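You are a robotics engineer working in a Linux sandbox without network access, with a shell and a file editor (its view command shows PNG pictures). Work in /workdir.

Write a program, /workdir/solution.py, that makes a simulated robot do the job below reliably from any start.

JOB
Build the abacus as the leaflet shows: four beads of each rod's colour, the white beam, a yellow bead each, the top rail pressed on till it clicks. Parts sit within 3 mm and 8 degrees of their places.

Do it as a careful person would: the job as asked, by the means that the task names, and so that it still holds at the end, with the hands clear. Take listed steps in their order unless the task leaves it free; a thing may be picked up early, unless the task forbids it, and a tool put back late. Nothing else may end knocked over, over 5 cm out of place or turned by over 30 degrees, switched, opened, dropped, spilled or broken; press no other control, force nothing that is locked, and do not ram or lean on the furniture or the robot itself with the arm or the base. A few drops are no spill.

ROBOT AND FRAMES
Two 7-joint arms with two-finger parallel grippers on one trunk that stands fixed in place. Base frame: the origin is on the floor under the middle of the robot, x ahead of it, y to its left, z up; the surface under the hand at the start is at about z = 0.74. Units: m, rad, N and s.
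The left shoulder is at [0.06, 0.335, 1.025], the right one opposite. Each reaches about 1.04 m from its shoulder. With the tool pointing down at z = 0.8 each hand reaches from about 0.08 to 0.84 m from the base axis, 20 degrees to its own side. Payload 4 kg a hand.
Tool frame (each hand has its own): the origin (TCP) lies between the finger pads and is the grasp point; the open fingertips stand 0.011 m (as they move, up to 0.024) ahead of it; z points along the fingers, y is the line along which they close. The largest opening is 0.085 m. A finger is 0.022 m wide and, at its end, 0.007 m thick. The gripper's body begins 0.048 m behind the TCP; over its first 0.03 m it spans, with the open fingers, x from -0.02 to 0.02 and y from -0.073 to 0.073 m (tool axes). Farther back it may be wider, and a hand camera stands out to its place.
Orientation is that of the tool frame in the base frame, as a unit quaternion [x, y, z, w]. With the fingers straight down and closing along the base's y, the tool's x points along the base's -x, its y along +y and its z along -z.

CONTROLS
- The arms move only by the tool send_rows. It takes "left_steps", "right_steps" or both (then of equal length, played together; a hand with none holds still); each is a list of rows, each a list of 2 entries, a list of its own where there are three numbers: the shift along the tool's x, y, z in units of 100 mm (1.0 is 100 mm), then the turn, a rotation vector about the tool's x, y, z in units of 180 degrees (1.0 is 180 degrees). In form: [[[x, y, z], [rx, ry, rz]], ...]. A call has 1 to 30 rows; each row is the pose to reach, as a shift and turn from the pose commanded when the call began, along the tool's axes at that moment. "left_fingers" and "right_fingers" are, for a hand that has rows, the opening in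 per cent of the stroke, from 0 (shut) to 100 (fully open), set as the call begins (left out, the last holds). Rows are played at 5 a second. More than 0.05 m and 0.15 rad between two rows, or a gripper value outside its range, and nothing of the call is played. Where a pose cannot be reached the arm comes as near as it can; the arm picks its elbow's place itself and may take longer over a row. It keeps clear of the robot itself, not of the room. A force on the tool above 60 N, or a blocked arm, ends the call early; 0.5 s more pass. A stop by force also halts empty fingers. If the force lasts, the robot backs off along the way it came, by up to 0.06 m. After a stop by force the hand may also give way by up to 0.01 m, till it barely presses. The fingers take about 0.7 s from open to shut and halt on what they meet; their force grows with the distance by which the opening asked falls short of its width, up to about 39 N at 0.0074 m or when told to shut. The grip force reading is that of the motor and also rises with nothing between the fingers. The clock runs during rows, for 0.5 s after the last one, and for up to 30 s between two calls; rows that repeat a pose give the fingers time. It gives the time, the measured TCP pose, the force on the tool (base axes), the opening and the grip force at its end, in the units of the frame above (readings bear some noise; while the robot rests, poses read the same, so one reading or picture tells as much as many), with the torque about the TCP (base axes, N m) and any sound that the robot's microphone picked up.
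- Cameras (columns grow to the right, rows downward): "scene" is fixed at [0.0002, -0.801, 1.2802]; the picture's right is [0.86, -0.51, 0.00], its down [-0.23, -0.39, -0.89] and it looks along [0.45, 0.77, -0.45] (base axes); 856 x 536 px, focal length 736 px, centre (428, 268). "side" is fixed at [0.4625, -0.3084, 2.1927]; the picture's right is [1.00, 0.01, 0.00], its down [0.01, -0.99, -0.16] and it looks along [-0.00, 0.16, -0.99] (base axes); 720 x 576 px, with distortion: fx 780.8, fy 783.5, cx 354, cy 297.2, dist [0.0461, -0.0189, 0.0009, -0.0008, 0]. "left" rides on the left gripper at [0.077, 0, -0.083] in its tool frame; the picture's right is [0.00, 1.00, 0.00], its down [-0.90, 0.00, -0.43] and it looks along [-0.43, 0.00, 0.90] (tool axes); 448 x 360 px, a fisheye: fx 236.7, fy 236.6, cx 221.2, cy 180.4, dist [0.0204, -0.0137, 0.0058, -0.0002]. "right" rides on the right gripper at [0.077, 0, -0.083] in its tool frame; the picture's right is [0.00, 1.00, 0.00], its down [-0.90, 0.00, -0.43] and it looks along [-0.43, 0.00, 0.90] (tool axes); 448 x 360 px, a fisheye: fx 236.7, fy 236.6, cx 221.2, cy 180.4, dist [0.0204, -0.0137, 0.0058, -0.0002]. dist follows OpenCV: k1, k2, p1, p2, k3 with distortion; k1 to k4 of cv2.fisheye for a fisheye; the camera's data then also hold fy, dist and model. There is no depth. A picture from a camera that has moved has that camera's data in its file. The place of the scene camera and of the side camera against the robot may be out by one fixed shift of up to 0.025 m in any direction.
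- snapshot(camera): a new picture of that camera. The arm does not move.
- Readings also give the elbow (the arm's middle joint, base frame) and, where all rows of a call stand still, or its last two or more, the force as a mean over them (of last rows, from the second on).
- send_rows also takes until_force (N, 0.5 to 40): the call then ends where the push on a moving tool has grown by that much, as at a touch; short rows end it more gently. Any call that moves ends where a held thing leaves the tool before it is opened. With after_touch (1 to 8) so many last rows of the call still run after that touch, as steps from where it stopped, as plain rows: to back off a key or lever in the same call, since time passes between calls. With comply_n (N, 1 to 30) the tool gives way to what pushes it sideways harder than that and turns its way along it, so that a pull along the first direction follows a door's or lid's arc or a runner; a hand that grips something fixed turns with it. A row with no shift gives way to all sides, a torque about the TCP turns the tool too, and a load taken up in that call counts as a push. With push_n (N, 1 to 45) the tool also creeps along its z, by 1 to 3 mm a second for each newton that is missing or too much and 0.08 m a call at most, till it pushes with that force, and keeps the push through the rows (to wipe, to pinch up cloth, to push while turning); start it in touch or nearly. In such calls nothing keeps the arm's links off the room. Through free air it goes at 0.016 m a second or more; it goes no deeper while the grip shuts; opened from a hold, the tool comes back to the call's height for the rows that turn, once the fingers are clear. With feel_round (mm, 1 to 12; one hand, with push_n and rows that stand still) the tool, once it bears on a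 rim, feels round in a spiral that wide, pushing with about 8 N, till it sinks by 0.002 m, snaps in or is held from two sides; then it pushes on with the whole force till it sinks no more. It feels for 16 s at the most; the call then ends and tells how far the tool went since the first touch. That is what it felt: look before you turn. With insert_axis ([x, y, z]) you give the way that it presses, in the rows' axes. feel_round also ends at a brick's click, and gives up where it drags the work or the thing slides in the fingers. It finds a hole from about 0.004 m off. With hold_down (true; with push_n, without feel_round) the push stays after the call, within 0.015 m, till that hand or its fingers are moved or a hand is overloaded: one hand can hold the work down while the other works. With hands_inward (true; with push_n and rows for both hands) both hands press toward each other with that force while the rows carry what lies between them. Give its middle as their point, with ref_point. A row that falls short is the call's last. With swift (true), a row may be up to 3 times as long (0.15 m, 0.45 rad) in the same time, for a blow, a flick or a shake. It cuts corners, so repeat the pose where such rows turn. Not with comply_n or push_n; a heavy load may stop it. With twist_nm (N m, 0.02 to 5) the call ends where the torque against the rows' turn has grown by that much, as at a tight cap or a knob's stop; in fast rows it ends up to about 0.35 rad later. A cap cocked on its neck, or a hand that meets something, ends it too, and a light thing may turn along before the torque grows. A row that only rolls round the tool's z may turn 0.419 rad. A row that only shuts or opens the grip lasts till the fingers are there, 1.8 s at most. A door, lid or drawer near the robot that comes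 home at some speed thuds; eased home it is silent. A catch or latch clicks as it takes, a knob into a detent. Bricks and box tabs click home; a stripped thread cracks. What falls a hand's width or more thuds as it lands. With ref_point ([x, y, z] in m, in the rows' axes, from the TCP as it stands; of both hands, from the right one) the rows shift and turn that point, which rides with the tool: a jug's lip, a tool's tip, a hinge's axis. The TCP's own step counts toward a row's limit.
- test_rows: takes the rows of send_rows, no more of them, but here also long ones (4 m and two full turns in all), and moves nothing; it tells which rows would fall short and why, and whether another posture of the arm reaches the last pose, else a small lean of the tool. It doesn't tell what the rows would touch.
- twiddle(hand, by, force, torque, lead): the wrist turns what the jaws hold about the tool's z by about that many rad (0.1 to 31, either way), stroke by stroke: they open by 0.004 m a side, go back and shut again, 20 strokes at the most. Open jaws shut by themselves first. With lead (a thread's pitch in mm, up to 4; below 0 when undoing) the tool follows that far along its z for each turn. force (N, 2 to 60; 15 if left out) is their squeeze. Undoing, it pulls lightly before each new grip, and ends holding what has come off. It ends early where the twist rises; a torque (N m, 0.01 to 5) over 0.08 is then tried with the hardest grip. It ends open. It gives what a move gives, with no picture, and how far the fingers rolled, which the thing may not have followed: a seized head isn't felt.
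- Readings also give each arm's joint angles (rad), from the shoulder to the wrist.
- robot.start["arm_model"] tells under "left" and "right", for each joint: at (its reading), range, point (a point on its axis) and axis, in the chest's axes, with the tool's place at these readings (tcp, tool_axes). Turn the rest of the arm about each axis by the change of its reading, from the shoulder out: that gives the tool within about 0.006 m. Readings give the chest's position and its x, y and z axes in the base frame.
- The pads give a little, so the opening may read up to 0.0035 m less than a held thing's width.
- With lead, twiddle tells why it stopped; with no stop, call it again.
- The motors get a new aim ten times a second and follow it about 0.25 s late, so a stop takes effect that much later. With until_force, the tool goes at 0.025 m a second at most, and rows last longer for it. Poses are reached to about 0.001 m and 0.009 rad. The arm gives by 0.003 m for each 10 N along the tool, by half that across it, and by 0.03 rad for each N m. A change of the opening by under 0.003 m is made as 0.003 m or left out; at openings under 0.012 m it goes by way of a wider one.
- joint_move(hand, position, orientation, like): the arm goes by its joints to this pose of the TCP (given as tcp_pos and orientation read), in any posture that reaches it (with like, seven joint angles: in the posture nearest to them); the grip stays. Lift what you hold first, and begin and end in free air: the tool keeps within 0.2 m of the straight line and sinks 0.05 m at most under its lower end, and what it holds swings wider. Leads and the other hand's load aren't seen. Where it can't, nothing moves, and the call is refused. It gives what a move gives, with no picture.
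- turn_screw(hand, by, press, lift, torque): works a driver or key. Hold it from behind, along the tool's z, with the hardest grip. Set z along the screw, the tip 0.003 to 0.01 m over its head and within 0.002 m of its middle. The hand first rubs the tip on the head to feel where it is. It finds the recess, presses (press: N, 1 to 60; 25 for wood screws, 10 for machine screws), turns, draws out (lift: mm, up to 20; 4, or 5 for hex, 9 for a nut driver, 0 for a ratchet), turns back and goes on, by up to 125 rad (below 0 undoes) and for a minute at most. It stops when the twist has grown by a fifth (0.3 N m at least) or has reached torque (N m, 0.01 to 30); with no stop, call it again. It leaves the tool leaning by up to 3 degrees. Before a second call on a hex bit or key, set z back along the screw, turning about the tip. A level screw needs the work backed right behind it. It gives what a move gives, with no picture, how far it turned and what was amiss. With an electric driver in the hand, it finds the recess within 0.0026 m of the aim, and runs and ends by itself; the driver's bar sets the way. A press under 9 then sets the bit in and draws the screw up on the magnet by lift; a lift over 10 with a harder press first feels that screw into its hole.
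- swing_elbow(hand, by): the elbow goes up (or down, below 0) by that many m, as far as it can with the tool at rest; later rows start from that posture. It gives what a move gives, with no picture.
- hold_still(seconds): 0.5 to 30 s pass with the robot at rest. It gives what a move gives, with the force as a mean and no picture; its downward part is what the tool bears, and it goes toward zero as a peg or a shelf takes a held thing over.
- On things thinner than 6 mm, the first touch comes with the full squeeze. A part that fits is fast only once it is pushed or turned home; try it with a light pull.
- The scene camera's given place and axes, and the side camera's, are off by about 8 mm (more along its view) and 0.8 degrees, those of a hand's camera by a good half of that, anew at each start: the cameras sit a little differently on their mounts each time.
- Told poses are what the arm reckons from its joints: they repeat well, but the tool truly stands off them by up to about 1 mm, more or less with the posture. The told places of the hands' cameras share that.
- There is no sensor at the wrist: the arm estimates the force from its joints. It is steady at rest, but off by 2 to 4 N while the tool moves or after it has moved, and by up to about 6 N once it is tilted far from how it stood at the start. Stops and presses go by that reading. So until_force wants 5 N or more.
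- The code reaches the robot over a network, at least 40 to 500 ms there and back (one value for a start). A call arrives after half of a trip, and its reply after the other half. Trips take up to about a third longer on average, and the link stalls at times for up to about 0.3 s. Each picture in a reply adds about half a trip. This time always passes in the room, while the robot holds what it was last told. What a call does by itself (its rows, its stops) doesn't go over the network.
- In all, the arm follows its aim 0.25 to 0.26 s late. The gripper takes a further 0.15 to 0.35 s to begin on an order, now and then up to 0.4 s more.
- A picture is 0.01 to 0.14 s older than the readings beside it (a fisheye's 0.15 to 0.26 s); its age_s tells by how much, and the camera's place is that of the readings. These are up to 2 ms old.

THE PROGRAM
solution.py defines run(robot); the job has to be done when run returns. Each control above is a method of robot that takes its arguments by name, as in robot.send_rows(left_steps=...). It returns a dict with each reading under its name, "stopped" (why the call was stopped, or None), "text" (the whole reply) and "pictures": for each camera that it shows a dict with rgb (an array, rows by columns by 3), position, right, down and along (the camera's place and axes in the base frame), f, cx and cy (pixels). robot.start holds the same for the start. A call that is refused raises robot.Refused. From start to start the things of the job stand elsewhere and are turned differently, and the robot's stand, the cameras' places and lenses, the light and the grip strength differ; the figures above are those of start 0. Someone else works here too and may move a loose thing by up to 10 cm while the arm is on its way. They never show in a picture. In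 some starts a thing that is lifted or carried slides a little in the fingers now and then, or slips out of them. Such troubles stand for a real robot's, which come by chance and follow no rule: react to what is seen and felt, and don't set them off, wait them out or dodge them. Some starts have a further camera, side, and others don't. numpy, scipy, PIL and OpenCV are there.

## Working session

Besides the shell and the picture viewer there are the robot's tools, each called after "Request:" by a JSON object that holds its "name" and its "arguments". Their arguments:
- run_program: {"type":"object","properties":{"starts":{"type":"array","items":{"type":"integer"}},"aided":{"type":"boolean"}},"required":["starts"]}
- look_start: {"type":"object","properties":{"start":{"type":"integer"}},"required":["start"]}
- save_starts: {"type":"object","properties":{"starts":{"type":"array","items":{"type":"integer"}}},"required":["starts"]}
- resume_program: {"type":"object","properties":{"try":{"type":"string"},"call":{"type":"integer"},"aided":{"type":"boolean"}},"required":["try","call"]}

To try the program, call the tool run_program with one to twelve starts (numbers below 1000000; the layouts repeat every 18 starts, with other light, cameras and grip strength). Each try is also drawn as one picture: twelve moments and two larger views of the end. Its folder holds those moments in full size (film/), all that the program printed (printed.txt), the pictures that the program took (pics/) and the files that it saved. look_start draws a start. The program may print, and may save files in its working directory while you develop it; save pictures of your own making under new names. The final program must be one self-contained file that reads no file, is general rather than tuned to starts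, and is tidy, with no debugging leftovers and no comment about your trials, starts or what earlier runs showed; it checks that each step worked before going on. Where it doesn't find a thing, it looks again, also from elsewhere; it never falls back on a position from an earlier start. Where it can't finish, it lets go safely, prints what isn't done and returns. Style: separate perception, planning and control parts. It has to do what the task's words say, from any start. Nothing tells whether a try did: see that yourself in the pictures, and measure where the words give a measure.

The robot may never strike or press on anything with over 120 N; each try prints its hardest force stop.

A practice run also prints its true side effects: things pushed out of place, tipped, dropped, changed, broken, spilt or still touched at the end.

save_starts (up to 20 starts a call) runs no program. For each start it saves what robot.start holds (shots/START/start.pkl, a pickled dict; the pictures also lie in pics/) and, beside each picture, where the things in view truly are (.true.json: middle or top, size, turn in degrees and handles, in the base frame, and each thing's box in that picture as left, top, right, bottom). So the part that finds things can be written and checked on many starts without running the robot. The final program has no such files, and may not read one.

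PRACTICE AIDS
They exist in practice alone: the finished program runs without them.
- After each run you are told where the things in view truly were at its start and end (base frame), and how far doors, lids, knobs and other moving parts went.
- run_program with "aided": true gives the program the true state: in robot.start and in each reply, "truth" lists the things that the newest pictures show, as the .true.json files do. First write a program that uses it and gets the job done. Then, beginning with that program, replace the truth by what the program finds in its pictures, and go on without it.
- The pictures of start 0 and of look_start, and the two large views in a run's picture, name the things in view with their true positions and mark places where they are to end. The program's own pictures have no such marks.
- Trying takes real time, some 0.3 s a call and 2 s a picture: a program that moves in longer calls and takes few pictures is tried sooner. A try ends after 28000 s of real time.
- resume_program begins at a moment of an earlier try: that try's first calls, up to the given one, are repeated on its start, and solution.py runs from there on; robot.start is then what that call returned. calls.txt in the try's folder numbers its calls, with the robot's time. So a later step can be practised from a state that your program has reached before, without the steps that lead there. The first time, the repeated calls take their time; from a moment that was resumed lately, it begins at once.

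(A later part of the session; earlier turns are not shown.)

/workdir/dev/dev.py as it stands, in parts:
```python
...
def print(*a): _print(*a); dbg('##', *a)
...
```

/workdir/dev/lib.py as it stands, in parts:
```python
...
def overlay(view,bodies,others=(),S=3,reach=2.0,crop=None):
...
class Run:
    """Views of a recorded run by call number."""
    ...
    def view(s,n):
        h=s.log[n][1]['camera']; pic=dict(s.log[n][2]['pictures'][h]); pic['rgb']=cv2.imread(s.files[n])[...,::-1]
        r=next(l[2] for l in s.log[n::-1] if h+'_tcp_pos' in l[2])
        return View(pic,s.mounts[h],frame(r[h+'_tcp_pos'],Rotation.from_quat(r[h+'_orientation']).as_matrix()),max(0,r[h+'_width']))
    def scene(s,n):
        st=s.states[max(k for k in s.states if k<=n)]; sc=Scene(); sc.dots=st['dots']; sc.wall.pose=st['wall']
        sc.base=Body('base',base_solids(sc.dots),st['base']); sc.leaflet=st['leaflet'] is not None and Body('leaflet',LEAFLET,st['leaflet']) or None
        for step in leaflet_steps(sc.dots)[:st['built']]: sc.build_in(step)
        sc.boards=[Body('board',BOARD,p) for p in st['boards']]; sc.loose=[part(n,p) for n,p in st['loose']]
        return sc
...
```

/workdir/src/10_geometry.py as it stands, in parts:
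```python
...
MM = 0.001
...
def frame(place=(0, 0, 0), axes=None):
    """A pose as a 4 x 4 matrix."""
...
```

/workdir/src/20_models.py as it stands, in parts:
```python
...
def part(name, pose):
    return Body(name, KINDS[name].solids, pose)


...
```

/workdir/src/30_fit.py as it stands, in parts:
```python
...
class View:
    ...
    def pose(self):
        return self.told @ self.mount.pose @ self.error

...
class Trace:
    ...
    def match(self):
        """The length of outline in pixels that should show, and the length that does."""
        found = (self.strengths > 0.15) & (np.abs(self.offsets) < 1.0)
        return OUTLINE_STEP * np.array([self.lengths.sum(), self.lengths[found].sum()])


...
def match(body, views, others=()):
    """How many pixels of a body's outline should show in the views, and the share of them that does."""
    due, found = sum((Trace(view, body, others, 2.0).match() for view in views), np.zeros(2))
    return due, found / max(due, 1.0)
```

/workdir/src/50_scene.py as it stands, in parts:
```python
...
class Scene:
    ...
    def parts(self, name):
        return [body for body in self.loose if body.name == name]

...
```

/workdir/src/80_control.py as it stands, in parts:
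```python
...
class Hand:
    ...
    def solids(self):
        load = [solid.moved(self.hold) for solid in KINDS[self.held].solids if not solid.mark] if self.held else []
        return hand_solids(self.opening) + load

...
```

View /workdir/runs/010_start17/film.png

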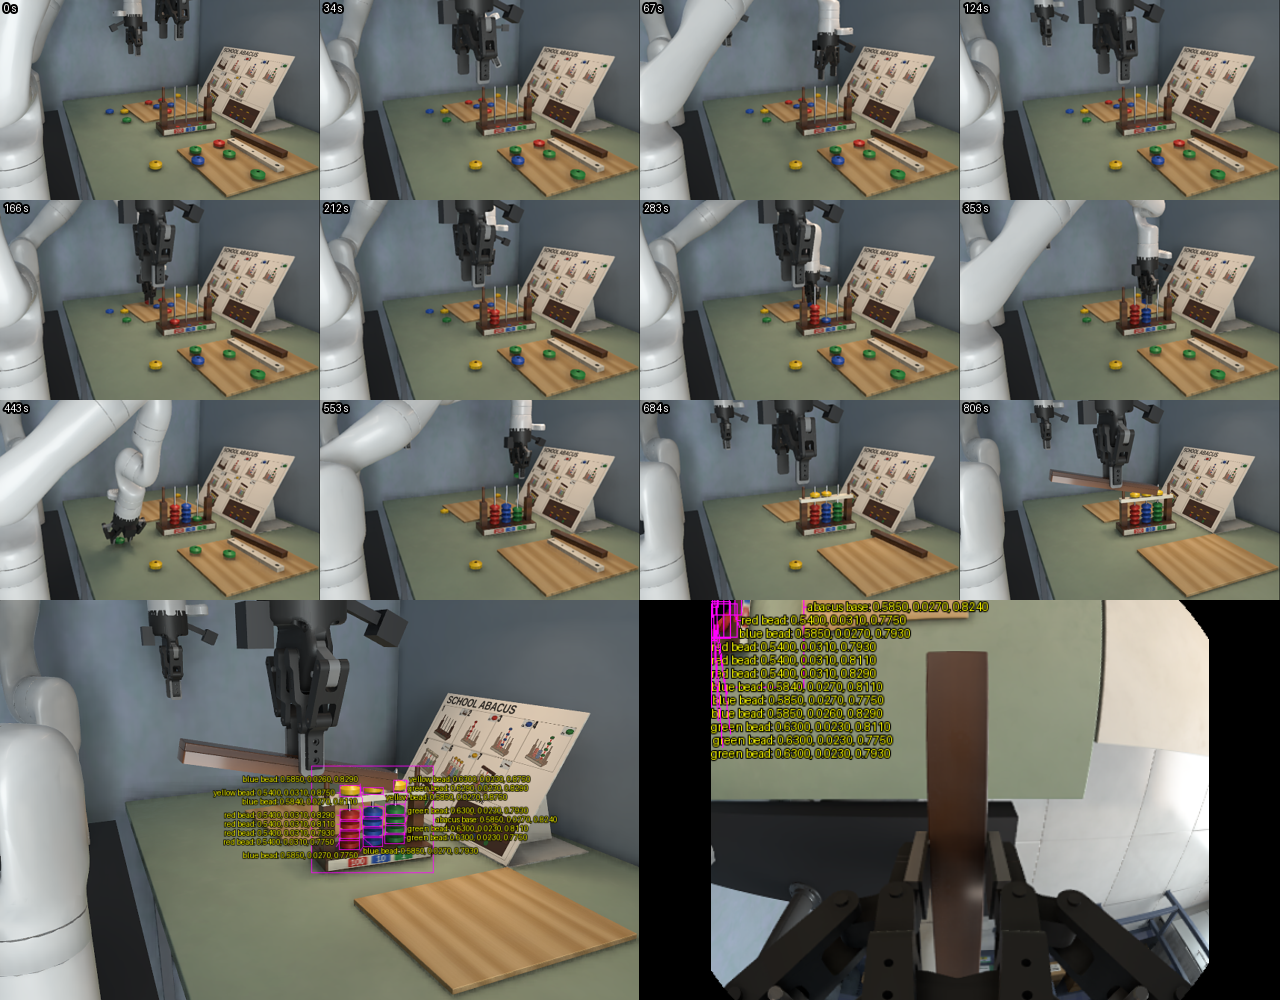

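```bash
cd /workdir && cat > dev/brief.py <<'EOF'
import sys,re,glob
f=glob.glob(f'/workdir/runs/{sys.argv[1]}*/debug.txt')[0]; pat=sys.argv[2] if len(sys.argv)>2 else r'##|swing|False|shows_seated|resting'
n=''
for l in open(f):
    m=re.match(r'\[(\d+)\]',l)
    if m: n=m.group(1)
    if re.search(pat,l): print((l if m else f'({n})'+l[2:] if l.startswith('  ') else f'({n}) '+l).rstrip()[:int(sys.argv[3]) if len(sys.argv)>3 else 200])
EOF
python dev/brief.py 010_start17; echo; python dev/brief.py 010_start3; grep -E "send_rows.*(0\.29|0\.30)[0-9]*, -?0\.3[56]" runs/010_start17/debug.txt | cut -c1-140
```

```text
[1] swing_elbow left 0 {} t 2.6 [0.473, 0.2683, 1.0037] q [2.84, -0.33, 2.61, 1.66, 0.17, 1.2, 2.88] ey 0.353 w 0.0851 F [0.4, -2.1, -0.2] []
[3] swing_elbow right 0 {} t 12.9 [0.4288, -0.1661, 1.0929] q [0.06, 0.25, -0.48, 1.44, 0.12, 1.47, 2.61] ey -0.3301 w 0.0851 F [0.4, -0.1, -1.0] []
(57)  shows_seated 0.0s red bead 1 True 1.0
(72)  shows_seated 0.0s red bead 2 True 0.93
(86)  shows_seated 0.0s red bead 3 True 0.72
(100)  shows_seated 0.0s red bead 4 True 0.79
(114)  shows_seated 0.0s blue bead 1 True 0.94
(128)  shows_seated 0.0s blue bead 2 True 0.65
(142)  shows_seated 0.0s blue bead 3 True 0.58
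(157)  shows_seated 0.0s blue bead 4 True 1.0
(172)  shows_seated 0.0s green bead 1 True 0.94
(180)  resting 0.2s [355.  -50.  764.9] yaw 90.0 tilt 180.0
(182)  check_base 0.2s False [583.6  50.1 740. ] yaw -5.0 tilt 0.0 [587.55   0.06]
(182) ## The base is not where it was: looking for it.
(188)  resting 0.2s [329.5   0.4 765.2] yaw 90.0 tilt 179.7
(190)  resting 0.2s [329.7  -9.3 766.6] yaw 89.6 tilt 145.0
[196] swing_elbow right 0 {} t 453.0 [0.3004, -0.36, 1.0386] q [-2.17, 0.21, -2.18, 1.99, 0.18, 1.28, -0.08] ey -0.3913 w 0.0456 F [-0.6, 0.2, -0.5] []
(210)  shows_seated 0.0s green bead 2 True 0.74
[212] swing_elbow left 0 {} t 486.5 [0.3006, 0.3602, 1.0402] q [-0.72, -0.15, -0.5, 1.99, -0.07, 1.28, 0.26] ey 0.291 w 0.0456 F [1.9, 0.2, -2.7] []
(216)  check_base 0.1s False [586.2  27.1 740.1] yaw -4.6 tilt 0.0 [228.39   0.43]
(216) ## The base is not where it was: looking for it.
(236)  shows_seated 0.0s green bead 3 True 1.0
(258)  shows_seated 0.0s green bead 4 True 1.0
(273)  check_base 0.2s False [585.7  26.2 740.1] yaw -4.9 tilt 0.1 [1142.65    0.51]
(273) ## The base is not where it was: looking for it.
(281)  shows_seated 0.0s white beam True [368.93   0.99]
[283] swing_elbow right 0 {} t 628.8 [0.2997, -0.3593, 1.04] q [-2.1, 0.24, -2.15, 1.99, 0.2, 1.29, -0.12] ey -0.4028 w 0.0851 F [0.1, 0.4, -0.7] []
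(297)  shows_seated 0.0s yellow bead on the red rod True 0.8
(311)  shows_seated 0.0s yellow bead on the blue rod True 0.87
[313] swing_elbow left 0 {} t 684.3 [0.3001, 0.3598, 1.0391] q [-0.74, -0.15, -0.51, 2.0, -0.08, 1.28, 0.26] ey 0.2911 w 0.0464 F [-1.3, -2.9, 0.5] []
(327)  shows_seated 0.0s yellow bead on the green rod True 0.98
(339) ## top rail: the rail part missed the rod.
(344) ## top rail: the rail part missed the rod.
(349) ## top rail: the rail part missed the rod.
(354) ## top rail: the rail part missed the rod.
(359) ## top rail: the rail part missed the rod.
(364) ## top rail: the rail part missed the rod.
(369) ## top rail: the rail part missed the rod.
(374) ## top rail: the rail part missed the rod.
(379) ## top rail: the rail part missed the rod.
(384) ## top rail: the rail part missed the rod.
[386] swing_elbow right 0 {} t 805.9 [0.2995, -0.3601, 1.0398] q [-2.2, 0.21, -2.2, 1.99, 0.18, 1.28, -0.07] ey -0.388 w 0.0259 F [-0.1, 1.1, -0.5] []
(386) ## Not done: top rail

[1] swing_elbow left 0 {} t 1.0 [0.4165, 0.1946, 1.1081] q [-0.04, 0.19, -0.49, 1.47, 0.09, 1.5, 2.69] ey 0.339 w 0.0853 F [0.0, 0.1, 0.0] []
[3] swing_elbow right 0 {} t 10.8 [0.4279, -0.1691, 1.1012] q [-0.02, 0.26, -0.58, 1.43, 0.14, 1.5, 2.59] ey -0.339 w 0.0853 F [-0.3, 0.8, 0.9] []
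(57)  shows_seated 0.0s red bead 1 True 1.0
(72)  shows_seated 0.0s red bead 2 True 0.98
(86)  shows_seated 0.0s red bead 3 True 0.93
(90) ## No red part to be gripped is known: looking again.
(118) ## No red part to be gripped is known: looking again.
(158)  shows_seated 0.0s red bead 4 True 0.93
(172)  shows_seated 0.0s blue bead 1 True 0.98
(186)  shows_seated 0.0s blue bead 2 True 0.9
[188] swing_elbow left 0 {} t 468.4 [0.3, 0.3594, 1.0404] q [0.13, -0.15, 0.22, 2.01, 0.03, 1.27, 0.08] ey 0.3431 w 0.0455 F [0.7, -0.7, -0.3] []
(204)  shows_seated 0.0s blue bead 3 True 1.0
(219)  shows_seated 0.0s blue bead 4 True 0.93
(234)  shows_seated 0.0s green bead 1 True 1.0
[236] swing_elbow right 0 {} t 576.7 [0.3002, -0.36, 1.0392] q [0.41, -0.17, 0.45, 2.02, 0.08, 1.27, 0.01] ey -0.3631 w 0.0465 F [-0.9, -0.9, 1.6] []
(250)  shows_seated 0.0s green bead 2 True 0.88
[252] swing_elbow left 0 {} t 609.8 [0.3006, 0.3603, 1.04] q [0.46, -0.18, 0.49, 2.02, 0.09, 1.28, 0.0] ey 0.367 w 0.0455 F [0.9, -0.6, 0.5] []
(266)  shows_seated 0.0s green bead 3 True 1.0
(280)  shows_seated 0.0s green bead 4 True 1.0
(295)  check_base 0.3s False [555.9  -5.9 740.1] yaw -161.0 tilt 0.1 [1081.23    0.53]
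(295) ## The base is not where it was: looking for it.
(301)  shows_seated 0.0s white beam True [274.32   1.  ]
(315)  shows_seated 0.0s yellow bead on the red rod True 0.97
[317] swing_elbow right 0 {} t 749.7 [0.3005, -0.3598, 1.0403] q [0.43, -0.17, 0.47, 2.02, 0.08, 1.28, 0.01] ey -0.365 w 0.0455 F [0.0, -0.2, 1.0] []
(331)  shows_seated 0.0s yellow bead on the blue rod True 0.93
(345)  shows_seated 0.0s yellow bead on the green rod True 0.92
[347] swing_elbow left 0 {} t 809.8 [0.2995, 0.3592, 1.0396] q [0.08, -0.15, 0.18, 2.02, 0.03, 1.27, 0.08] ey 0.3401 w 0.0465 F [-0.3, 0.8, 0.3] []
(355) ## top rail: the fingers did not close on the rail part as they should.
(375)  check_base 0.3s False [556.4  -6.  739.8] yaw -160.8 tilt 0.0 [1329.49    0.51]
(375) ## The base is not where it was: looking for it.
(381)  shows_seated 0.0s top rail True [631.55   0.88]
[383] swing_elbow right 0 {} t 885.8 [0.3005, -0.3605, 1.0399] q [0.44, -0.17, 0.48, 2.02, 0.08, 1.28, 0.01] ey -0.3648 w 0.0853 F [-0.3, -0.4, 0.2] []
(383) ## The abacus is built.
[36] send_rows right 19 {} t 78.8 [0.3003, -0.3602, 1.0411] q [-0.24, -0.14, -0.09, 2.0, -0.02, 1.28, 0.16] ey -0.3209 w 0.0851 F [-0.7, 1.1
[43] send_rows left 19 {} t 124.5 [0.3005, 0.3599, 1.0414] q [-0.3, -0.13, -0.14, 2.0, -0.02, 1.28, 0.16] ey 0.318 w 0.0851 F [-0.5, -1.2, -
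[143] send_rows left 14 {} t 331.5 [0.2998, 0.3599, 1.0393] q [-0.22, -0.14, -0.08, 2.01, -0.01, 1.27, 0.15] ey 0.3229 w 0.0456 F [-0.2, -1.
[158] send_rows right 14 {} t 364.3 [0.2994, -0.3596, 1.0411] q [-0.05, -0.14, 0.06, 2.01, 0.01, 1.28, 0.11] ey -0.3321 w 0.0456 F [2.0, 1.3
[195] send_rows right 22 {} t 451.7 [0.3003, -0.3603, 1.0388] q [-1.98, 0.27, -2.09, 1.99, 0.25, 1.3, -0.18] ey -0.4231 w 0.0456 F [-0.5, 0.
[211] send_rows left 15 {} t 485.6 [0.3003, 0.3605, 1.0403] q [-0.73, -0.15, -0.5, 2.0, -0.08, 1.28, 0.26] ey 0.291 w 0.0456 F [1.6, 0.4, -2
[282] send_rows right 18 {} t 627.3 [0.2993, -0.3598, 1.04] q [-1.79, 0.38, -2.04, 1.99, 0.34, 1.34, -0.35] ey -0.4729 w 0.0851 F [0.1, 0.8,
[312] send_rows left 14 {} t 683.4 [0.2997, 0.3601, 1.0392] q [-0.74, -0.15, -0.51, 2.0, -0.08, 1.28, 0.26] ey 0.291 w 0.0464 F [-1.3, -2.8,
[385] send_rows right 17 {} t 804.6 [0.2995, -0.36, 1.04] q [-1.98, 0.27, -2.08, 1.98, 0.25, 1.31, -0.18] ey -0.4231 w 0.0259 F [0.9, 0.9, -
```

```bash
cd /workdir && awk '/^\[173\]/{f=1} /^\[238\]/{f=0} f' runs/010_start17/debug.txt | cut -c1-210 | grep -v snap
```

```text
[173] send_rows left 15 {} t 396.3 [0.3, 0.3601, 1.0384] q [-0.34, -0.14, -0.18, 2.01, -0.03, 1.27, 0.17] ey 0.316 w 0.0464 F [1.0, 0.0, 0.0] []
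[174] send_rows right 11 {'right_fingers': 57.64705882352941} t 399.2 [0.5845, -0.3475, 0.9529] q [-0.0, 0.58, 0.05, 1.36, -0.02, 1.2, 0.05] ey -0.336 w 0.0488 F [0.6, -0.2, -0.1] []
    check_base 0.1s True [583.6  50.1 740. ] yaw -5.0 tilt 0.0 [141.78   0.76]
    review 0.3s n=8 green [ 585.2 -348.5  757. ] yaw 0.0 tilt 0.0
    choose_grip 0.1s right cost 4.00 open 0.049 green [ 585.2 -348.5  757. ] yaw 0.0 tilt 0.0 yaw/lean [180.   0.  -0.   0.] hold [ 0.   0.  15.9] [-0.  0.]
[176] send_rows right 5 {'right_fingers': 57.64705882352941} t 401.6 [0.5848, -0.3487, 0.8322] q [-0.01, 0.73, 0.04, 1.52, -0.03, 0.89, 0.06] ey -0.338 w 0.0488 F [1.0, -0.3, 0.6] []
    check_base 0.0s None [583.6  50.1 740. ] yaw -5.0 tilt 0.0 [0. 0.]
    review 0.4s n=8 green [ 584.6 -348.4  757. ] yaw 0.0 tilt 0.0
    choose_grip 0.1s right cost 4.00 open 0.049 green [ 584.6 -348.4  757. ] yaw 0.0 tilt 0.0 yaw/lean [180.   0.  -0.   0.] hold [ 0.   0.  15.9] [-0.  0.]
[178] send_rows right 9 {'until_force': 9, 'right_fingers': 57.64705882352941} t 405.7 [0.5848, -0.3481, 0.7735] q [-0.02, 0.82, 0.03, 1.56, -0.04, 0.76, 0.07] ey -0.3409 w 0.0488 F [0.0, 0.9, 0.9] []
[179] send_rows right 2 {'right_fingers': 0.0} t 407.2 [0.5848, -0.3481, 0.7738] q [-0.02, 0.82, 0.03, 1.56, -0.04, 0.76, 0.07] ey -0.3409 w 0.0355 F [0.1, 1.0, 1.2] []
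[180] send_rows right 6 {} t 409.0 [0.5847, -0.348, 0.8329] q [-0.02, 0.72, 0.04, 1.52, -0.04, 0.89, 0.07] ey -0.3399 w 0.0355 F [1.6, -0.5, -1.4] []
    line_up 0.0s None
    resting 0.2s [355.  -50.  764.9] yaw 90.0 tilt 180.0
[181] send_rows right 18 {} t 413.5 [0.3552, -0.0498, 0.9551] q [0.42, 0.37, -0.45, 1.75, 0.18, 1.06, 0.64] ey -0.2739 w 0.0355 F [0.7, -0.3, -1.4] []
    find_in_hand 0.3s 0.76 [-0.4  0.6 16.2] axis [-0.2 -0.3] [355.6 -50.2 938.9] yaw -92.9 tilt 0.3
    check_base 0.2s False [583.6  50.1 740. ] yaw -5.0 tilt 0.0 [587.55   0.06]
## The base is not where it was: looking for it.
[183] send_rows right 10 {} t 416.9 [0.5439, 0.0503, 0.9904] q [0.6, 0.8, -0.16, 0.83, 0.12, 1.51, -0.09] ey -0.163 w 0.0355 F [-0.6, 0.4, -0.4] []
[185] send_rows right 10 {} t 419.8 [0.5585, 0.107, 0.9899] q [0.66, 1.01, -0.31, 0.43, 0.27, 1.72, 0.89] ey -0.1171 w 0.0355 F [1.1, -0.6, -1.3] []
[187] send_rows right 19 {} t 428.2 [0.5835, -0.0297, 0.9905] q [0.54, 0.76, 0.04, 0.9, -0.03, 1.48, -0.91] ey -0.186 w 0.0355 F [0.7, 0.1, -0.1] []
    resting 0.2s [329.5   0.4 765.2] yaw 90.0 tilt 179.7
[189] send_rows right 18 {} t 434.6 [0.3297, 0.0005, 0.9544] q [0.52, 0.42, -0.51, 1.69, 0.22, 1.09, 0.47] ey -0.2502 w 0.0355 F [0.5, 1.0, -2.2] []
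    find_in_hand 0.4s 0.73 [-0.6  0.4 17.2] axis [49.6 -0.5] [330.   -0.1 937.2] yaw -89.7 tilt 60.0
    check_base 0.1s True [584.8  26.3 740.2] yaw -4.9 tilt 0.0 [440.83   0.83]
    review 1.0s n=8 
    resting 0.2s [329.7  -9.3 766.6] yaw 89.6 tilt 145.0
[191] send_rows right 6 {} t 438.7 [0.3304, -0.0096, 0.787] q [-0.03, 0.84, -0.72, 2.31, 0.25, -0.14, 0.89] ey -0.3469 w 0.0355 F [-0.2, -2.2, 0.2] []
[192] send_rows right 12 {'until_force': 6} t 441.7 [0.3293, -0.0094, 0.7674] q [0.01, 0.89, -0.67, 2.31, 0.26, -0.21, 0.9] ey -0.3342 w 0.0355 F [-1.2, -2.5, 3.5] []
[193] send_rows right 2 {'right_fingers': 53.52941176470588} t 443.2 [0.3294, -0.0095, 0.7664] q [0.01, 0.89, -0.66, 2.31, 0.26, -0.21, 0.9] ey -0.3338 w 0.0456 F [-1.3, -2.2, 1.1] []
[194] send_rows right 3 {} t 444.4 [0.3293, -0.0095, 0.8268] q [-0.12, 0.75, -0.84, 2.29, 0.24, -0.01, 0.84] ey -0.37 w 0.0456 F [-0.9, -1.2, -0.8] []
    choose_grip 2.2s left cost 0.01 open 0.049 green [329.7  -0.1 749. ] yaw 0.0 tilt 0.0 yaw/lean [-180.    0.    0.    0.] hold [ 0.   0.  15.9] [0. 0.]
[195] send_rows right 22 {} t 451.7 [0.3003, -0.3603, 1.0388] q [-1.98, 0.27, -2.09, 1.99, 0.25, 1.3, -0.18] ey -0.4231 w 0.0456 F [-0.5, 0.4, -1.0] []
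[196] swing_elbow right 0 {} t 453.0 [0.3004, -0.36, 1.0386] q [-2.17, 0.21, -2.18, 1.99, 0.18, 1.28, -0.08] ey -0.3913 w 0.0456 F [-0.6, 0.2, -0.5] []
[197] send_rows left 13 {'left_fingers': 57.64705882352941} t 456.4 [0.3299, -0.0001, 0.9517] q [0.44, 0.45, -0.64, 1.7, 0.3, 1.09, -1.17] ey 0.2599 w 0.0496 F [-0.6, -0.3, -1.9] []
    check_base 0.0s None [584.8  26.3 740.2] yaw -4.9 tilt 0.0 [80.27  0.67]
    review 0.1s n=9 green [328.5   9.3 749. ] yaw 0.0 tilt 0.0
    choose_grip 0.1s left cost 0.01 open 0.049 green [328.5   9.3 749. ] yaw 0.0 tilt 0.0 yaw/lean [180.   0.  -0.   0.] hold [ 0.   0.  15.9] [-0. -0.]
[199] send_rows left 5 {'left_fingers': 57.64705882352941} t 458.4 [0.3277, 0.0099, 0.8247] q [0.51, 0.63, -0.53, 1.9, 0.46, 0.73, -1.3] ey 0.2162 w 0.0496 F [-0.3, -1.7, 0.6] []
    check_base 0.0s None [584.8  26.3 740.2] yaw -4.9 tilt 0.0 [0. 0.]
    review 0.1s n=9 green [327.6   9.2 749. ] yaw 0.0 tilt 0.0
    choose_grip 0.1s left cost 0.01 open 0.049 green [327.6   9.2 749. ] yaw 0.0 tilt 0.0 yaw/lean [180.   0.  -0.   0.] hold [ 0.   0.  15.9] [ 0. -0.]
[201] send_rows left 8 {'until_force': 9, 'left_fingers': 57.64705882352941} t 462.1 [0.3279, 0.0094, 0.7648] q [0.58, 0.74, -0.42, 1.94, 0.54, 0.57, -1.37] ey 0.1801 w 0.0493 F [0.2, -0.8, -0.6] []
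[202] send_rows left 2 {'left_fingers': 0.0} t 464.1 [0.3279, 0.0094, 0.765] q [0.58, 0.74, -0.43, 1.94, 0.54, 0.57, -1.37] ey 0.1811 w 0.0355 F [0.4, -1.1, -0.6] []
[203] send_rows left 6 {} t 465.9 [0.3284, 0.0093, 0.8253] q [0.51, 0.63, -0.53, 1.9, 0.46, 0.73, -1.3] ey 0.2169 w 0.0355 F [-1.2, -0.3, -0.1] []
[204] send_rows left 14 {} t 469.4 [0.6299, 0.0218, 0.9544] q [0.34, 0.97, -0.53, 0.69, 0.44, 1.56, -0.59] ey 0.2201 w 0.0355 F [0.8, 0.5, -1.7] []
    find_in_hand 0.1s 0.99 [-0.3  0.4 16.1] axis [-0.1  0.5] [629.5  21.5 938.3] yaw 177.1 tilt 0.7
    check_base 0.1s True [586.   26.2 739.9] yaw -4.9 tilt 0.0 [781.93   0.93]
    line_up 0.3s cost 0.00 lift 55 yaw/lean [175.  -0.  -0.   0.]
[206] send_rows left 24 {'until_force': 7} t 475.7 [0.6308, 0.0226, 0.8625] q [0.3, 1.03, -0.54, 0.87, 0.47, 1.33, -0.63] ey 0.2301 w 0.0355 F [0.8, 0.5, -0.7] []
[207] send_rows left 2 {'left_fingers': 53.52941176470588} t 477.2 [0.6312, 0.0229, 0.8632] q [0.3, 1.03, -0.54, 0.87, 0.47, 1.34, -0.63] ey 0.2301 w 0.0456 F [-0.1, -0.9, -1.5] []
[208] send_rows left 4 {} t 478.6 [0.631, 0.0228, 0.9527] q [0.33, 0.97, -0.54, 0.69, 0.43, 1.56, -0.58] ey 0.223 w 0.0456 F [1.8, -0.8, -0.8] []
[209] send_rows left 4 {} t 480.2 [0.6392, 0.1219, 0.9521] q [0.12, 0.87, -0.58, 0.92, 0.43, 1.44, -0.49] ey 0.2981 w 0.0456 F [-0.2, -1.4, -0.3] []
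    check_base 0.1s True [585.7  26.3 740. ] yaw -4.8 tilt 0.0 [906.28   0.87]
    shows_seated 0.0s green bead 2 True 0.74
    choose_grip 1.3s right cost 0.60 open 0.049 green [ 587.7 -229.7  757. ] yaw -0.0 tilt 0.0 yaw/lean [180.  -0.  -0.   0.] hold [ 0.   0.  15.9] [-0. -0.]
[211] send_rows left 15 {} t 485.6 [0.3003, 0.3605, 1.0403] q [-0.73, -0.15, -0.5, 2.0, -0.08, 1.28, 0.26] ey 0.291 w 0.0456 F [1.6, 0.4, -2.6] []
[212] swing_elbow left 0 {} t 486.5 [0.3006, 0.3602, 1.0402] q [-0.72, -0.15, -0.5, 1.99, -0.07, 1.28, 0.26] ey 0.291 w 0.0456 F [1.9, 0.2, -2.7] []
[213] send_rows right 12 {'right_fingers': 57.64705882352941} t 489.6 [0.5878, -0.2308, 0.9521] q [-2.56, -0.74, -2.28, 1.29, -0.55, 1.36, 0.25] ey -0.1591 w 0.0496 F [-0.6, 1.2, -1.7] []
    check_base 0.1s True [586.2  27.1 740.1] yaw -4.6 tilt 0.0 [877.1    0.81]
    review 0.3s n=8 green [ 588.2 -229.1  757. ] yaw 0.0 tilt 0.0
    choose_grip 0.1s right cost 0.64 open 0.049 green [ 588.2 -229.1  757. ] yaw 0.0 tilt 0.0 yaw/lean [180.   0.  -0.   0.] hold [ 0.   0.  15.9] [-0.  0.]
[215] send_rows right 5 {'right_fingers': 57.64705882352941} t 491.9 [0.5881, -0.2295, 0.8331] q [-2.57, -0.87, -2.36, 1.45, -0.66, 1.09, 0.35] ey -0.1411 w 0.0496 F [1.1, -0.1, -0.8] []
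    check_base 0.1s False [586.2  27.1 740.1] yaw -4.6 tilt 0.0 [228.39   0.43]
## The base is not where it was: looking for it.
[217] send_rows right 13 {'right_fingers': 99.99999999999999} t 495.5 [0.5466, 0.0275, 0.9893] q [-2.28, -0.83, -2.44, 0.89, -0.49, 1.56, 0.26] ey -0.0812 w 0.0851 F [0.3, 0.7, 0.2] []
[219] send_rows right 10 {'right_fingers': 99.99999999999999} t 498.4 [0.5695, 0.0928, 0.9902] q [-2.38, -1.0, -2.63, 0.44, -0.43, 1.75, 1.1] ey -0.0721 w 0.0851 F [0.9, 0.6, -0.2] []
[221] send_rows right 19 {'right_fingers': 99.99999999999999} t 507.1 [0.5868, -0.053, 0.9902] q [-2.37, -0.85, -2.26, 0.93, -0.62, 1.58, -0.56] ey -0.0948 w 0.0851 F [0.4, 0.4, -0.8] []
    choose_grip 0.1s right cost 0.59 open 0.049 green [ 588.2 -229.1  757. ] yaw 0.0 tilt 0.0 yaw/lean [150.   0.  -0.   0.] hold [ 0.  -0.  15.9] [-0. -0.]
[223] send_rows right 8 {'right_fingers': 57.64705882352941} t 512.0 [0.5881, -0.2289, 0.9419] q [-2.53, -0.77, -2.22, 1.3, -0.61, 1.36, -0.23] ey -0.1469 w 0.0493 F [0.0, 0.5, 0.3] []
    check_base 0.1s True [585.9  26.  739.9] yaw -4.9 tilt 0.0 [691.47   0.78]
    review 0.3s n=8 green [ 587.9 -229.8  757. ] yaw -0.0 tilt 0.0
    choose_grip 0.1s right cost 0.61 open 0.049 green [ 587.9 -229.8  757. ] yaw -0.0 tilt 0.0 yaw/lean [150.   0.  -0.   0.] hold [ 0.   0.  15.9] [0. 0.]
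[225] send_rows right 5 {'right_fingers': 57.64705882352941} t 514.3 [0.5878, -0.2298, 0.8323] q [-2.55, -0.9, -2.3, 1.45, -0.7, 1.12, -0.15] ey -0.132 w 0.0493 F [0.7, 0.7, -0.3] []
    check_base 0.1s True [585.7  27.  740.1] yaw -4.8 tilt 0.0 [282.82   0.72]
    review 0.6s n=8 green [ 587.4 -229.4  757. ] yaw 0.0 tilt 0.0
    choose_grip 0.1s right cost 0.62 open 0.049 green [ 587.4 -229.4  757. ] yaw 0.0 tilt 0.0 yaw/lean [150.   0.  -0.   0.] hold [ 0.   0.  15.9] [0. 0.]
[227] send_rows right 9 {'until_force': 9, 'right_fingers': 57.64705882352941} t 518.7 [0.5876, -0.2296, 0.7731] q [-2.57, -0.98, -2.36, 1.5, -0.77, 0.99, -0.1] ey -0.1261 w 0.0493 F [0.8, 0.4, 0.0] []
[228] send_rows right 2 {'right_fingers': 0.0} t 520.7 [0.5875, -0.2296, 0.7732] q [-2.57, -0.98, -2.36, 1.5, -0.77, 0.99, -0.1] ey -0.1261 w 0.0355 F [0.5, 0.3, 0.2] []
[229] send_rows right 6 {} t 522.5 [0.5873, -0.2299, 0.8334] q [-2.54, -0.9, -2.29, 1.46, -0.71, 1.11, -0.14] ey -0.129 w 0.0355 F [-0.9, -0.8, -1.1] []
[230] send_rows right 13 {} t 525.8 [0.6308, 0.024, 0.9549] q [-2.47, -1.07, -2.36, 0.48, -0.67, 1.72, -0.43] ey -0.086 w 0.0355 F [1.0, 0.1, -0.3] []
    find_in_hand 0.0s 0.99 [ 0.   0.2 15.9] axis [ 0.2 -0.3] [630.8  23.7 939. ] yaw 174.1 tilt 0.5
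    check_base 0.1s True [585.3  26.5 740. ] yaw -4.9 tilt 0.0 [772.53   0.91]
    line_up 0.2s cost 0.53 lift 37 yaw/lean [175.   0.   0.   0.]
[232] send_rows right 24 {'until_force': 7} t 532.1 [0.631, 0.0222, 0.8624] q [-2.4, -1.11, -2.38, 0.73, -0.68, 1.47, -0.34] ey -0.0631 w 0.0355 F [1.2, 0.1, 0.0] []
[233] send_rows right 2 {'right_fingers': 53.52941176470588} t 533.6 [0.6311, 0.0223, 0.8626] q [-2.4, -1.11, -2.38, 0.73, -0.68, 1.47, -0.34] ey -0.0631 w 0.0456 F [1.1, 0.0, 0.1] []
[234] send_rows right 4 {} t 535.0 [0.6303, 0.0228, 0.952] q [-2.46, -1.05, -2.38, 0.52, -0.65, 1.68, -0.42] ey -0.0851 w 0.0456 F [-0.1, 0.5, 0.2] []
[235] send_rows right 4 {} t 536.5 [0.622, -0.0773, 0.9526] q [-2.47, -0.9, -2.36, 0.9, -0.59, 1.52, -0.16] ey -0.1101 w 0.0456 F [0.0, 0.5, -0.6] []
    check_base 0.1s True [585.5  26.3 740. ] yaw -4.9 tilt 0.0 [887.67   0.73]
    shows_seated 0.0s green bead 3 True 1.0
    choose_grip 0.9s right cost 0.61 open 0.049 green [ 512.  -167.4  757. ] yaw 0.0 tilt 0.0 yaw/lean [180.   0.  -0.   0.] hold [ 0.   0.  15.9] [-0.  0.]
[237] send_rows right 7 {'right_fingers': 57.64705882352941} t 539.8 [0.5116, -0.1673, 0.9522] q [-2.32, -0.61, -2.27, 1.52, -0.48, 1.24, 0.12] ey -0.1389 w 0.0496 F [0.4, 0.4, -0.2] []
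```

```bash
cd /workdir && awk '/^\[87\]/{f=1} /^\[93\]/{f=0} /^\[140\]/{f=1} /^\[159\]/{f=0} /^\[346\]/{f=1} f' runs/010_start3/debug.txt | cut -c1-230 | grep -v snap | grep -vE "^      (blue|green|yellow)"
```

```text
[87] send_rows left 12 {'left_fingers': 57.64705882352941} t 230.3 [0.8072, 0.3162, 0.9535] q [-0.04, 0.92, -0.17, 0.79, 0.16, 1.1, -0.09] ey 0.349 w 0.0488 F [0.9, -2.3, -0.8] []
    check_base 0.0s None [555.5  -6.6 740. ] yaw -161.1 tilt 0.1 [69.  1.]
    review 0.1s n=14 red [829.9 315.3 752.6] yaw 0.3 tilt 28.6
    choose_grip 0.1s left cost 6.53 open 0.049 red [829.9 315.3 752.6] yaw 0.3 tilt 28.6 yaw/lean [179.   1.  21.   0.] hold [-3.2  0.  15. ] [44. -0.]
[89] send_rows left 5 {'left_fingers': 57.64705882352941} t 232.7 [0.8052, 0.3141, 0.8232] q [-0.02, 1.0, -0.12, 1.05, 0.2, 0.73, -0.14] ey 0.342 w 0.0488 F [1.1, -1.7, -0.4] []
    check_base 0.0s None [555.5  -6.6 740. ] yaw -161.1 tilt 0.1 [0. 0.]
    review 0.2s n=14 red [830.2 315.  753.1] yaw 0.8 tilt 28.5
## No red part to be gripped is known: looking again.
[91] send_rows left 17 {'left_fingers': 99.99999999999999} t 237.7 [0.4197, 0.331, 0.9995] q [-0.2, 0.19, -0.23, 1.82, 0.04, 1.14, -0.04] ey 0.351 w 0.0853 F [1.3, -0.4, -1.0] []
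[140] send_rows right 9 {'right_fingers': 99.99999999999999} t 346.5 [0.5801, -0.0996, 0.9802] q [0.39, 0.4, -0.05, 1.68, 0.1, 0.63, -0.16] ey -0.272 w 0.0853 F [0.9, -0.3, -1.3] []
[142] send_rows right 19 {'right_fingers': 99.99999999999999} t 351.5 [0.5, -0.2203, 0.9801] q [0.5, 0.41, 0.37, 1.58, -0.16, 1.18, -1.4] ey -0.254 w 0.0853 F [1.7, 0.5, 0.3] []
    take_stock 13.6s 
      base [556.2  -6.5 740.7] yaw -161.1 tilt 0.1
      leaflet [823.5 -30.7 746.2] yaw 0.0 tilt 30.7
      wall [  0. 565.   0.] yaw 0.0 tilt 0.0
      board [670.5 238.7 739.7] yaw 0.3 tilt 0.0
      board [ 655.  -294.3  739.8] yaw 5.6 tilt 0.0
      beam [ 684.6 -403.5  754. ] yaw -84.0 tilt 0.0
      rail [ 754.2 -284.9  757. ] yaw -86.4 tilt 0.0
      red [831.1 316.  751.2] yaw -0.2 tilt 31.0
    choose_grip 17.4s left cost 8.30 open 0.049 red [831.1 316.  751.2] yaw -0.2 tilt 31.0 yaw/lean [-180.   -1.   19.    0.] hold [-3.2  0.  16.5] [44. -0.]
[144] send_rows right 13 {} t 371.9 [0.3005, -0.3599, 1.0403] q [0.29, -0.16, 0.35, 2.02, 0.06, 1.28, 0.04] ey -0.3542 w 0.0853 F [1.2, 1.1, 0.6] []
[145] send_rows left 17 {'left_fingers': 57.64705882352941} t 376.5 [0.8093, 0.3168, 0.945] q [0.13, 0.94, 0.35, 0.77, -0.34, 1.14, 0.12] ey 0.2912 w 0.0493 F [1.2, -0.9, 0.8] []
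    check_base 0.0s None [556.2  -6.5 740.7] yaw -161.1 tilt 0.1 [67.46  1.  ]
    review 0.1s n=14 red [830.1 315.5 751.7] yaw 0.3 tilt 27.6
    choose_grip 0.1s left cost 4.14 open 0.049 red [830.1 315.5 751.7] yaw 0.3 tilt 27.6 yaw/lean [180.   1.   8.   0.] hold [ 4.  -0.  23.3] [34. -0.]
[147] send_rows left 5 {'left_fingers': 57.64705882352941} t 379.7 [0.8149, 0.3151, 0.8343] q [0.1, 1.22, 0.35, 0.45, -0.32, 1.34, 0.06] ey 0.298 w 0.0493 F [2.1, -0.9, 0.1] []
    check_base 0.0s None [556.2  -6.5 740.7] yaw -161.1 tilt 0.1 [35.17  0.28]
    review 0.2s n=14 red [829.8 314.7 752.7] yaw 0.7 tilt 26.5
    choose_grip 0.1s left cost 3.83 open 0.049 red [829.8 314.7 752.7] yaw 0.7 tilt 26.5 yaw/lean [179.   3.  10.   0.] hold [ 4.   0.  23.3] [34. -0.]
[149] send_rows left 9 {'until_force': 9, 'left_fingers': 57.64705882352941} t 384.6 [0.8222, 0.3134, 0.7745] q [0.12, 1.28, 0.39, 0.52, -0.35, 1.21, 0.08] ey 0.2862 w 0.0493 F [1.4, 0.3, 1.2] []
[150] send_rows left 2 {'left_fingers': 0.0} t 386.2 [0.8221, 0.3135, 0.7744] q [0.12, 1.28, 0.39, 0.52, -0.35, 1.21, 0.08] ey 0.2862 w 0.036 F [1.3, 0.3, 1.5] []
[151] send_rows left 6 {} t 388.1 [0.8214, 0.3136, 0.8343] q [0.11, 1.23, 0.39, 0.44, -0.34, 1.33, 0.06] ey 0.2911 w 0.036 F [0.3, 1.2, -0.4] []
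[152] send_rows left 16 {} t 392.3 [0.5832, 0.0017, 0.9559] q [1.33, 0.77, 0.9, 1.48, -0.07, 0.77, -0.99] ey 0.0452 w 0.036 F [2.5, -1.0, -2.0] []
    find_in_hand 0.0s 0.92 [ 4.6  1.  22.5] axis [36.1 -0.6] [599.5   6.2 940.3] yaw -161.4 tilt 3.3
    check_base 0.0s True [555.8  -6.  740.2] yaw -161.0 tilt 0.1 [563.1    0.88]
    line_up 0.2s cost 0.79 lift 34 yaw/lean [-161.    1.   39.    0.]
[154] send_rows left 21 {'until_force': 7} t 398.4 [0.5817, 0.0037, 0.877] q [1.36, 0.91, 0.9, 1.59, -0.09, 0.56, -1.08] ey 0.0039 w 0.036 F [2.2, -1.4, -1.8] []
[155] send_rows left 2 {'left_fingers': 54.11764705882352} t 399.9 [0.5817, 0.0037, 0.8773] q [1.36, 0.91, 0.9, 1.59, -0.09, 0.56, -1.08] ey 0.0049 w 0.0465 F [3.3, -0.9, -1.0] []
[156] send_rows left 4 {} t 401.5 [0.582, 0.0039, 0.9547] q [1.38, 0.79, 0.94, 1.51, -0.04, 0.72, -1.03] ey 0.0349 w 0.0465 F [2.9, -0.4, -1.8] []
[157] send_rows left 7 {} t 403.6 [0.5658, 0.1035, 0.9522] q [0.71, 0.69, 0.56, 1.24, -0.36, 1.31, -0.49] ey 0.1591 w 0.0465 F [1.5, -0.6, -0.3] []
    check_base 0.1s True [555.6  -6.6 739.9] yaw -161.1 tilt 0.1 [903.94   0.85]
    shows_seated 0.0s red bead 4 True 0.93
    choose_grip 1.1s left cost 0.43 open 0.049 blue [706.1 242.  757. ] yaw -0.0 tilt 0.0 yaw/lean [-165.    0.    0.    0.] hold [-0.  -0.  15.9] [0. 0.]
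[346] send_rows left 12 {} t 807.5 [0.2991, 0.3597, 1.0396] q [0.74, -0.22, 0.7, 2.03, 0.15, 1.29, -0.1] ey 0.396 w 0.0465 F [0.7, 0.0, -0.9] []
[347] swing_elbow left 0 {} t 809.8 [0.2995, 0.3592, 1.0396] q [0.08, -0.15, 0.18, 2.02, 0.03, 1.27, 0.08] ey 0.3401 w 0.0465 F [-0.3, 0.8, 0.3] []
[348] send_rows right 16 {'right_fingers': 45.88235294117648} t 814.2 [0.7496, -0.2952, 0.9518] q [0.19, 1.04, 0.65, 0.52, -0.57, 1.61, -1.39] ey -0.2681 w 0.0395 F [-1.7, -0.9, 1.1] []
    check_base 0.0s None [555.8  -6.8 740.2] yaw -160.9 tilt 0.1 [18.66  1.  ]
    review 0.1s n=1 rail [ 753.9 -284.8  757.8] yaw -86.5 tilt 5.5
    choose_grip 0.0s right cost 0.63 open 0.039 rail [ 753.9 -284.8  757.8] yaw -86.5 tilt 5.5 yaw/lean [93.  1.  1.  0.] hold [-10.    0.   16.6] [ 0. -6.]
[350] send_rows right 5 {'right_fingers': 45.88235294117648} t 816.6 [0.7534, -0.2933, 0.8343] q [0.23, 1.17, 0.67, 0.64, -0.61, 1.44, -1.35] ey -0.248 w 0.0395 F [0.9, -1.2, 0.2] []
    check_base 0.0s None [555.8  -6.8 740.2] yaw -160.9 tilt 0.1 [0. 0.]
    review 0.2s n=1 rail [ 753.3 -284.6  759.8] yaw -86.4 tilt 5.9
    choose_grip 0.0s right cost 0.64 open 0.039 rail [ 753.3 -284.6  759.8] yaw -86.4 tilt 5.9 yaw/lean [94.  0.  2.  0.] hold [-10.   -0.   16.6] [ 0. -6.]
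[352] send_rows right 9 {'until_force': 9, 'right_fingers': 45.88235294117648} t 820.8 [0.7534, -0.2942, 0.7765] q [0.24, 1.24, 0.66, 0.69, -0.61, 1.34, -1.35] ey -0.24 w 0.0395 F [2.0, 2.3, -0.1] []
[353] send_rows right 2 {'right_fingers': 0.0} t 822.6 [0.7534, -0.2943, 0.7764] q [0.24, 1.24, 0.66, 0.69, -0.61, 1.34, -1.35] ey -0.24 w 0.0 F [2.1, 2.3, -0.1] []
[354] send_rows right 2 {'right_fingers': 45.88235294117648} t 824.4 [0.7534, -0.2943, 0.7764] q [0.24, 1.24, 0.66, 0.69, -0.61, 1.34, -1.35] ey -0.24 w 0.0387 F [2.0, 2.3, -0.2] []
[355] send_rows right 3 {} t 825.7 [0.7534, -0.2916, 0.8372] q [0.23, 1.18, 0.66, 0.62, -0.58, 1.45, -1.38] ey -0.2471 w 0.0387 F [0.1, 1.0, 1.2] []
## top rail: the fingers did not close on the rail part as they should.
    choose_grip 0.1s right cost 0.93 open 0.039 rail [ 753.3 -284.6  759.8] yaw -86.4 tilt 5.9 yaw/lean [-86.  -0.  -2.   0.] hold [-10.   -0.   16.6] [-0.  6.]
[356] send_rows right 22 {'right_fingers': 45.88235294117648} t 831.3 [0.7395, -0.2753, 0.94] q [0.15, 1.07, 0.29, 0.44, -0.22, 1.65, 1.23] ey -0.281 w 0.0387 F [-1.0, -0.1, -1.9] []
[357] send_rows right 4 {'right_fingers': 45.88235294117648} t 832.9 [0.7378, -0.2739, 0.9536] q [0.14, 1.05, 0.24, 0.43, -0.18, 1.67, 1.59] ey -0.284 w 0.0387 F [0.3, -1.6, 0.5] []
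    check_base 0.0s None [555.8  -6.8 740.2] yaw -160.9 tilt 0.1 [0. 0.]
    review 0.8s n=1 
    choose_grip 0.2s right cost 0.37 open 0.039 rail [ 686.4 -307.2  755.6] yaw -82.6 tilt 1.7 yaw/lean [-83.  -2.  -0.   0.] hold [-10.   -0.   18.1] [ 0. -0.]
[359] send_rows right 5 {'right_fingers': 45.88235294117648} t 836.2 [0.6822, -0.2973, 0.8338] q [0.16, 0.92, 0.23, 1.12, -0.2, 1.1, 1.77] ey -0.2821 w 0.0387 F [-0.4, 0.1, -1.1] []
    check_base 0.0s None [555.8  -6.8 740.2] yaw -160.9 tilt 0.1 [0. 0.]
    review 0.3s n=1 rail [ 687.1 -306.8  757. ] yaw -82.6 tilt 0.0
    choose_grip 0.0s right cost 0.15 open 0.039 rail [ 687.1 -306.8  757. ] yaw -82.6 tilt 0.0 yaw/lean [-83.   0.   0.   0.] hold [-10.    0.   16.6] [-0. -0.]
[361] send_rows right 8 {'until_force': 9, 'right_fingers': 45.88235294117648} t 840.3 [0.6859, -0.2965, 0.773] q [0.15, 1.02, 0.23, 1.11, -0.23, 1.03, 1.79] ey -0.2811 w 0.0387 F [-2.2, -0.1, 1.0] []
[362] send_rows right 2 {'right_fingers': 0.0} t 842.1 [0.6861, -0.2966, 0.774] q [0.15, 1.02, 0.23, 1.11, -0.23, 1.03, 1.79] ey -0.2811 w 0.026 F [-1.2, 1.2, 1.0] []
[363] send_rows right 5 {} t 843.8 [0.6857, -0.2966, 0.8337] q [0.15, 0.94, 0.23, 1.07, -0.2, 1.15, 1.77] ey -0.284 w 0.026 F [-1.1, -0.9, -0.1] []
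[364] send_rows right 16 {} t 847.9 [0.5907, -0.0743, 0.9558] q [0.7, 0.77, 0.55, 1.08, -0.38, 1.39, 0.12] ey -0.1459 w 0.026 F [-0.4, 0.2, 2.0] []
    find_in_hand 0.7s 0.78 [-9.9  0.8 17.9] axis [-0.6 -0.7] [581.6 -78.2 937.9] yaw -161.0 tilt 0.7
    check_base 0.1s True [556.4  -6.  739.8] yaw -160.8 tilt 0.0 [899.85   0.76]
    line_up 0.9s cost 0.00 lift 0 yaw/lean [-161.    1.   -1.    0.]
[366] send_rows right 4 {} t 850.7 [0.5663, -0.0016, 0.9561] q [0.79, 0.81, 0.52, 0.98, -0.38, 1.44, -0.02] ey -0.1161 w 0.026 F [1.2, -1.2, 0.5] []
[367] send_rows right 12 {'until_force': 7} t 854.3 [0.5659, -0.0024, 0.9259] q [0.8, 0.83, 0.54, 1.06, -0.41, 1.36, 0.01] ey -0.1089 w 0.026 F [-3.8, 0.5, 4.5] []
[368] send_rows right 2 {'right_fingers': 42.35294117647058} t 856.1 [0.566, -0.0025, 0.9239] q [0.8, 0.83, 0.54, 1.05, -0.42, 1.36, 0.02] ey -0.11 w 0.0365 F [-1.2, 0.2, 1.9] []
[369] send_rows right 2 {} t 857.3 [0.5658, -0.0023, 0.9531] q [0.79, 0.81, 0.54, 1.0, -0.4, 1.43, 0.0] ey -0.1162 w 0.0365 F [-1.4, -0.5, -1.3] []
[370] send_rows right 4 {'right_fingers': 0.0} t 858.9 [0.5567, -0.0064, 0.9644] q [0.8, 0.76, 0.49, 1.04, -0.34, 1.41, 0.21] ey -0.1241 w 0.0 F [-0.3, 0.0, 0.0] []
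[371] send_rows right 20 {'until_force': 6} t 862.7 [0.5565, -0.0063, 0.9411] q [0.8, 0.78, 0.48, 1.09, -0.34, 1.35, 0.22] ey -0.121 w 0.0 F [1.0, -0.2, 1.4] ['stopped in row 15 (right hand): the force on the tool changed by as mu
[373] send_rows right 3 {} t 866.6 [0.5563, -0.0057, 0.98] q [0.79, 0.76, 0.48, 1.0, -0.32, 1.45, 0.2] ey -0.129 w 0.0 F [-1.9, -2.5, 2.0] []
[374] send_rows right 4 {} t 868.1 [0.5896, -0.1008, 0.9538] q [0.67, 0.74, 0.54, 1.14, -0.36, 1.35, 0.17] ey -0.1579 w 0.0 F [-2.2, 0.8, 0.2] []
    check_base 0.3s False [556.4  -6.  739.8] yaw -160.8 tilt 0.0 [1329.49    0.51]
## The base is not where it was: looking for it.
[376] send_rows right 5 {'right_fingers': 99.99999999999999} t 870.6 [0.516, -0.0058, 0.99] q [0.86, 0.66, 0.47, 1.14, -0.29, 1.4, 0.17] ey -0.1371 w 0.0853 F [-1.0, -0.6, 0.2] []
[378] send_rows right 10 {'right_fingers': 99.99999999999999} t 873.8 [0.557, 0.0739, 0.9892] q [0.75, 0.89, 0.24, 0.66, -0.18, 1.61, 1.02] ey -0.1099 w 0.0853 F [0.7, -0.4, 1.4] []
[380] send_rows right 11 {} t 879.2 [0.5237, 0.0879, 0.9546] q [0.92, 0.86, 0.49, 0.89, -0.37, 1.47, -0.2] ey -0.08 w 0.0853 F [-2.0, 1.0, 1.9] []
    check_base 0.1s True [556.7  -6.2 740. ] yaw -160.9 tilt 0.1 [1219.78    0.55]
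    shows_seated 0.0s top rail True [631.55   0.88]
[382] send_rows right 17 {} t 884.0 [0.3002, -0.3611, 1.0397] q [0.84, -0.24, 0.78, 2.03, 0.18, 1.3, -0.13] ey -0.4062 w 0.0853 F [-0.8, -0.6, 0.7] []
[383] swing_elbow right 0 {} t 885.8 [0.3005, -0.3605, 1.0399] q [0.44, -0.17, 0.48, 2.02, 0.08, 1.28, 0.01] ey -0.3648 w 0.0853 F [-0.3, -0.4, 0.2] []
## The abacus is built.
```

```bash
cd /workdir && cat > dev/t13.py <<'EOF'
exec(open('dev/lib.py').read())
R=Run('010_start17'); ims=[]
for n in (329,331):
    v=R.view(n); sc=R.scene(n+2); b=sc.parts('rail')[0]; ims.append(overlay(v,[b],S=2)); print(b.place/MM,match(b,[v]))
for n in (336,341,356):
    v=R.view(n); hold=R.states[min(k for k in R.states if k>n)]['holds']['right'][1]
    b=part('rail',v.hand.pose@hold); ims.append(overlay(v,[b],S=2,crop=(120,0,330,360)))
for n in (182,190):
    v=R.view(n); b=part('green',v.hand.pose@frame((0,0,.016))); b.solids=b.solids[:2]; print(match(b,[v])); ims.append(overlay(v,[b],S=4,crop=(170,140,275,320)))
cv2.imwrite('dev/a.png',np.vstack([np.pad(np.hstack(ims[:2]),((0,0),(0,308),(0,0))),np.hstack(ims[2:])]))
EOF
python dev/t13.py
```

```text
[ 714.78 -199.89  759.15] (np.float64(697.6528006505571), np.float64(0.8534615199750339))
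[ 714.78 -199.89  759.15] (np.float64(1026.7348340063027), np.float64(0.8687514755221833))
(np.float64(203.03073206452473), np.float64(0.6087145140734762))
(np.float64(202.56194581239575), np.float64(0.7528348023424082))
```

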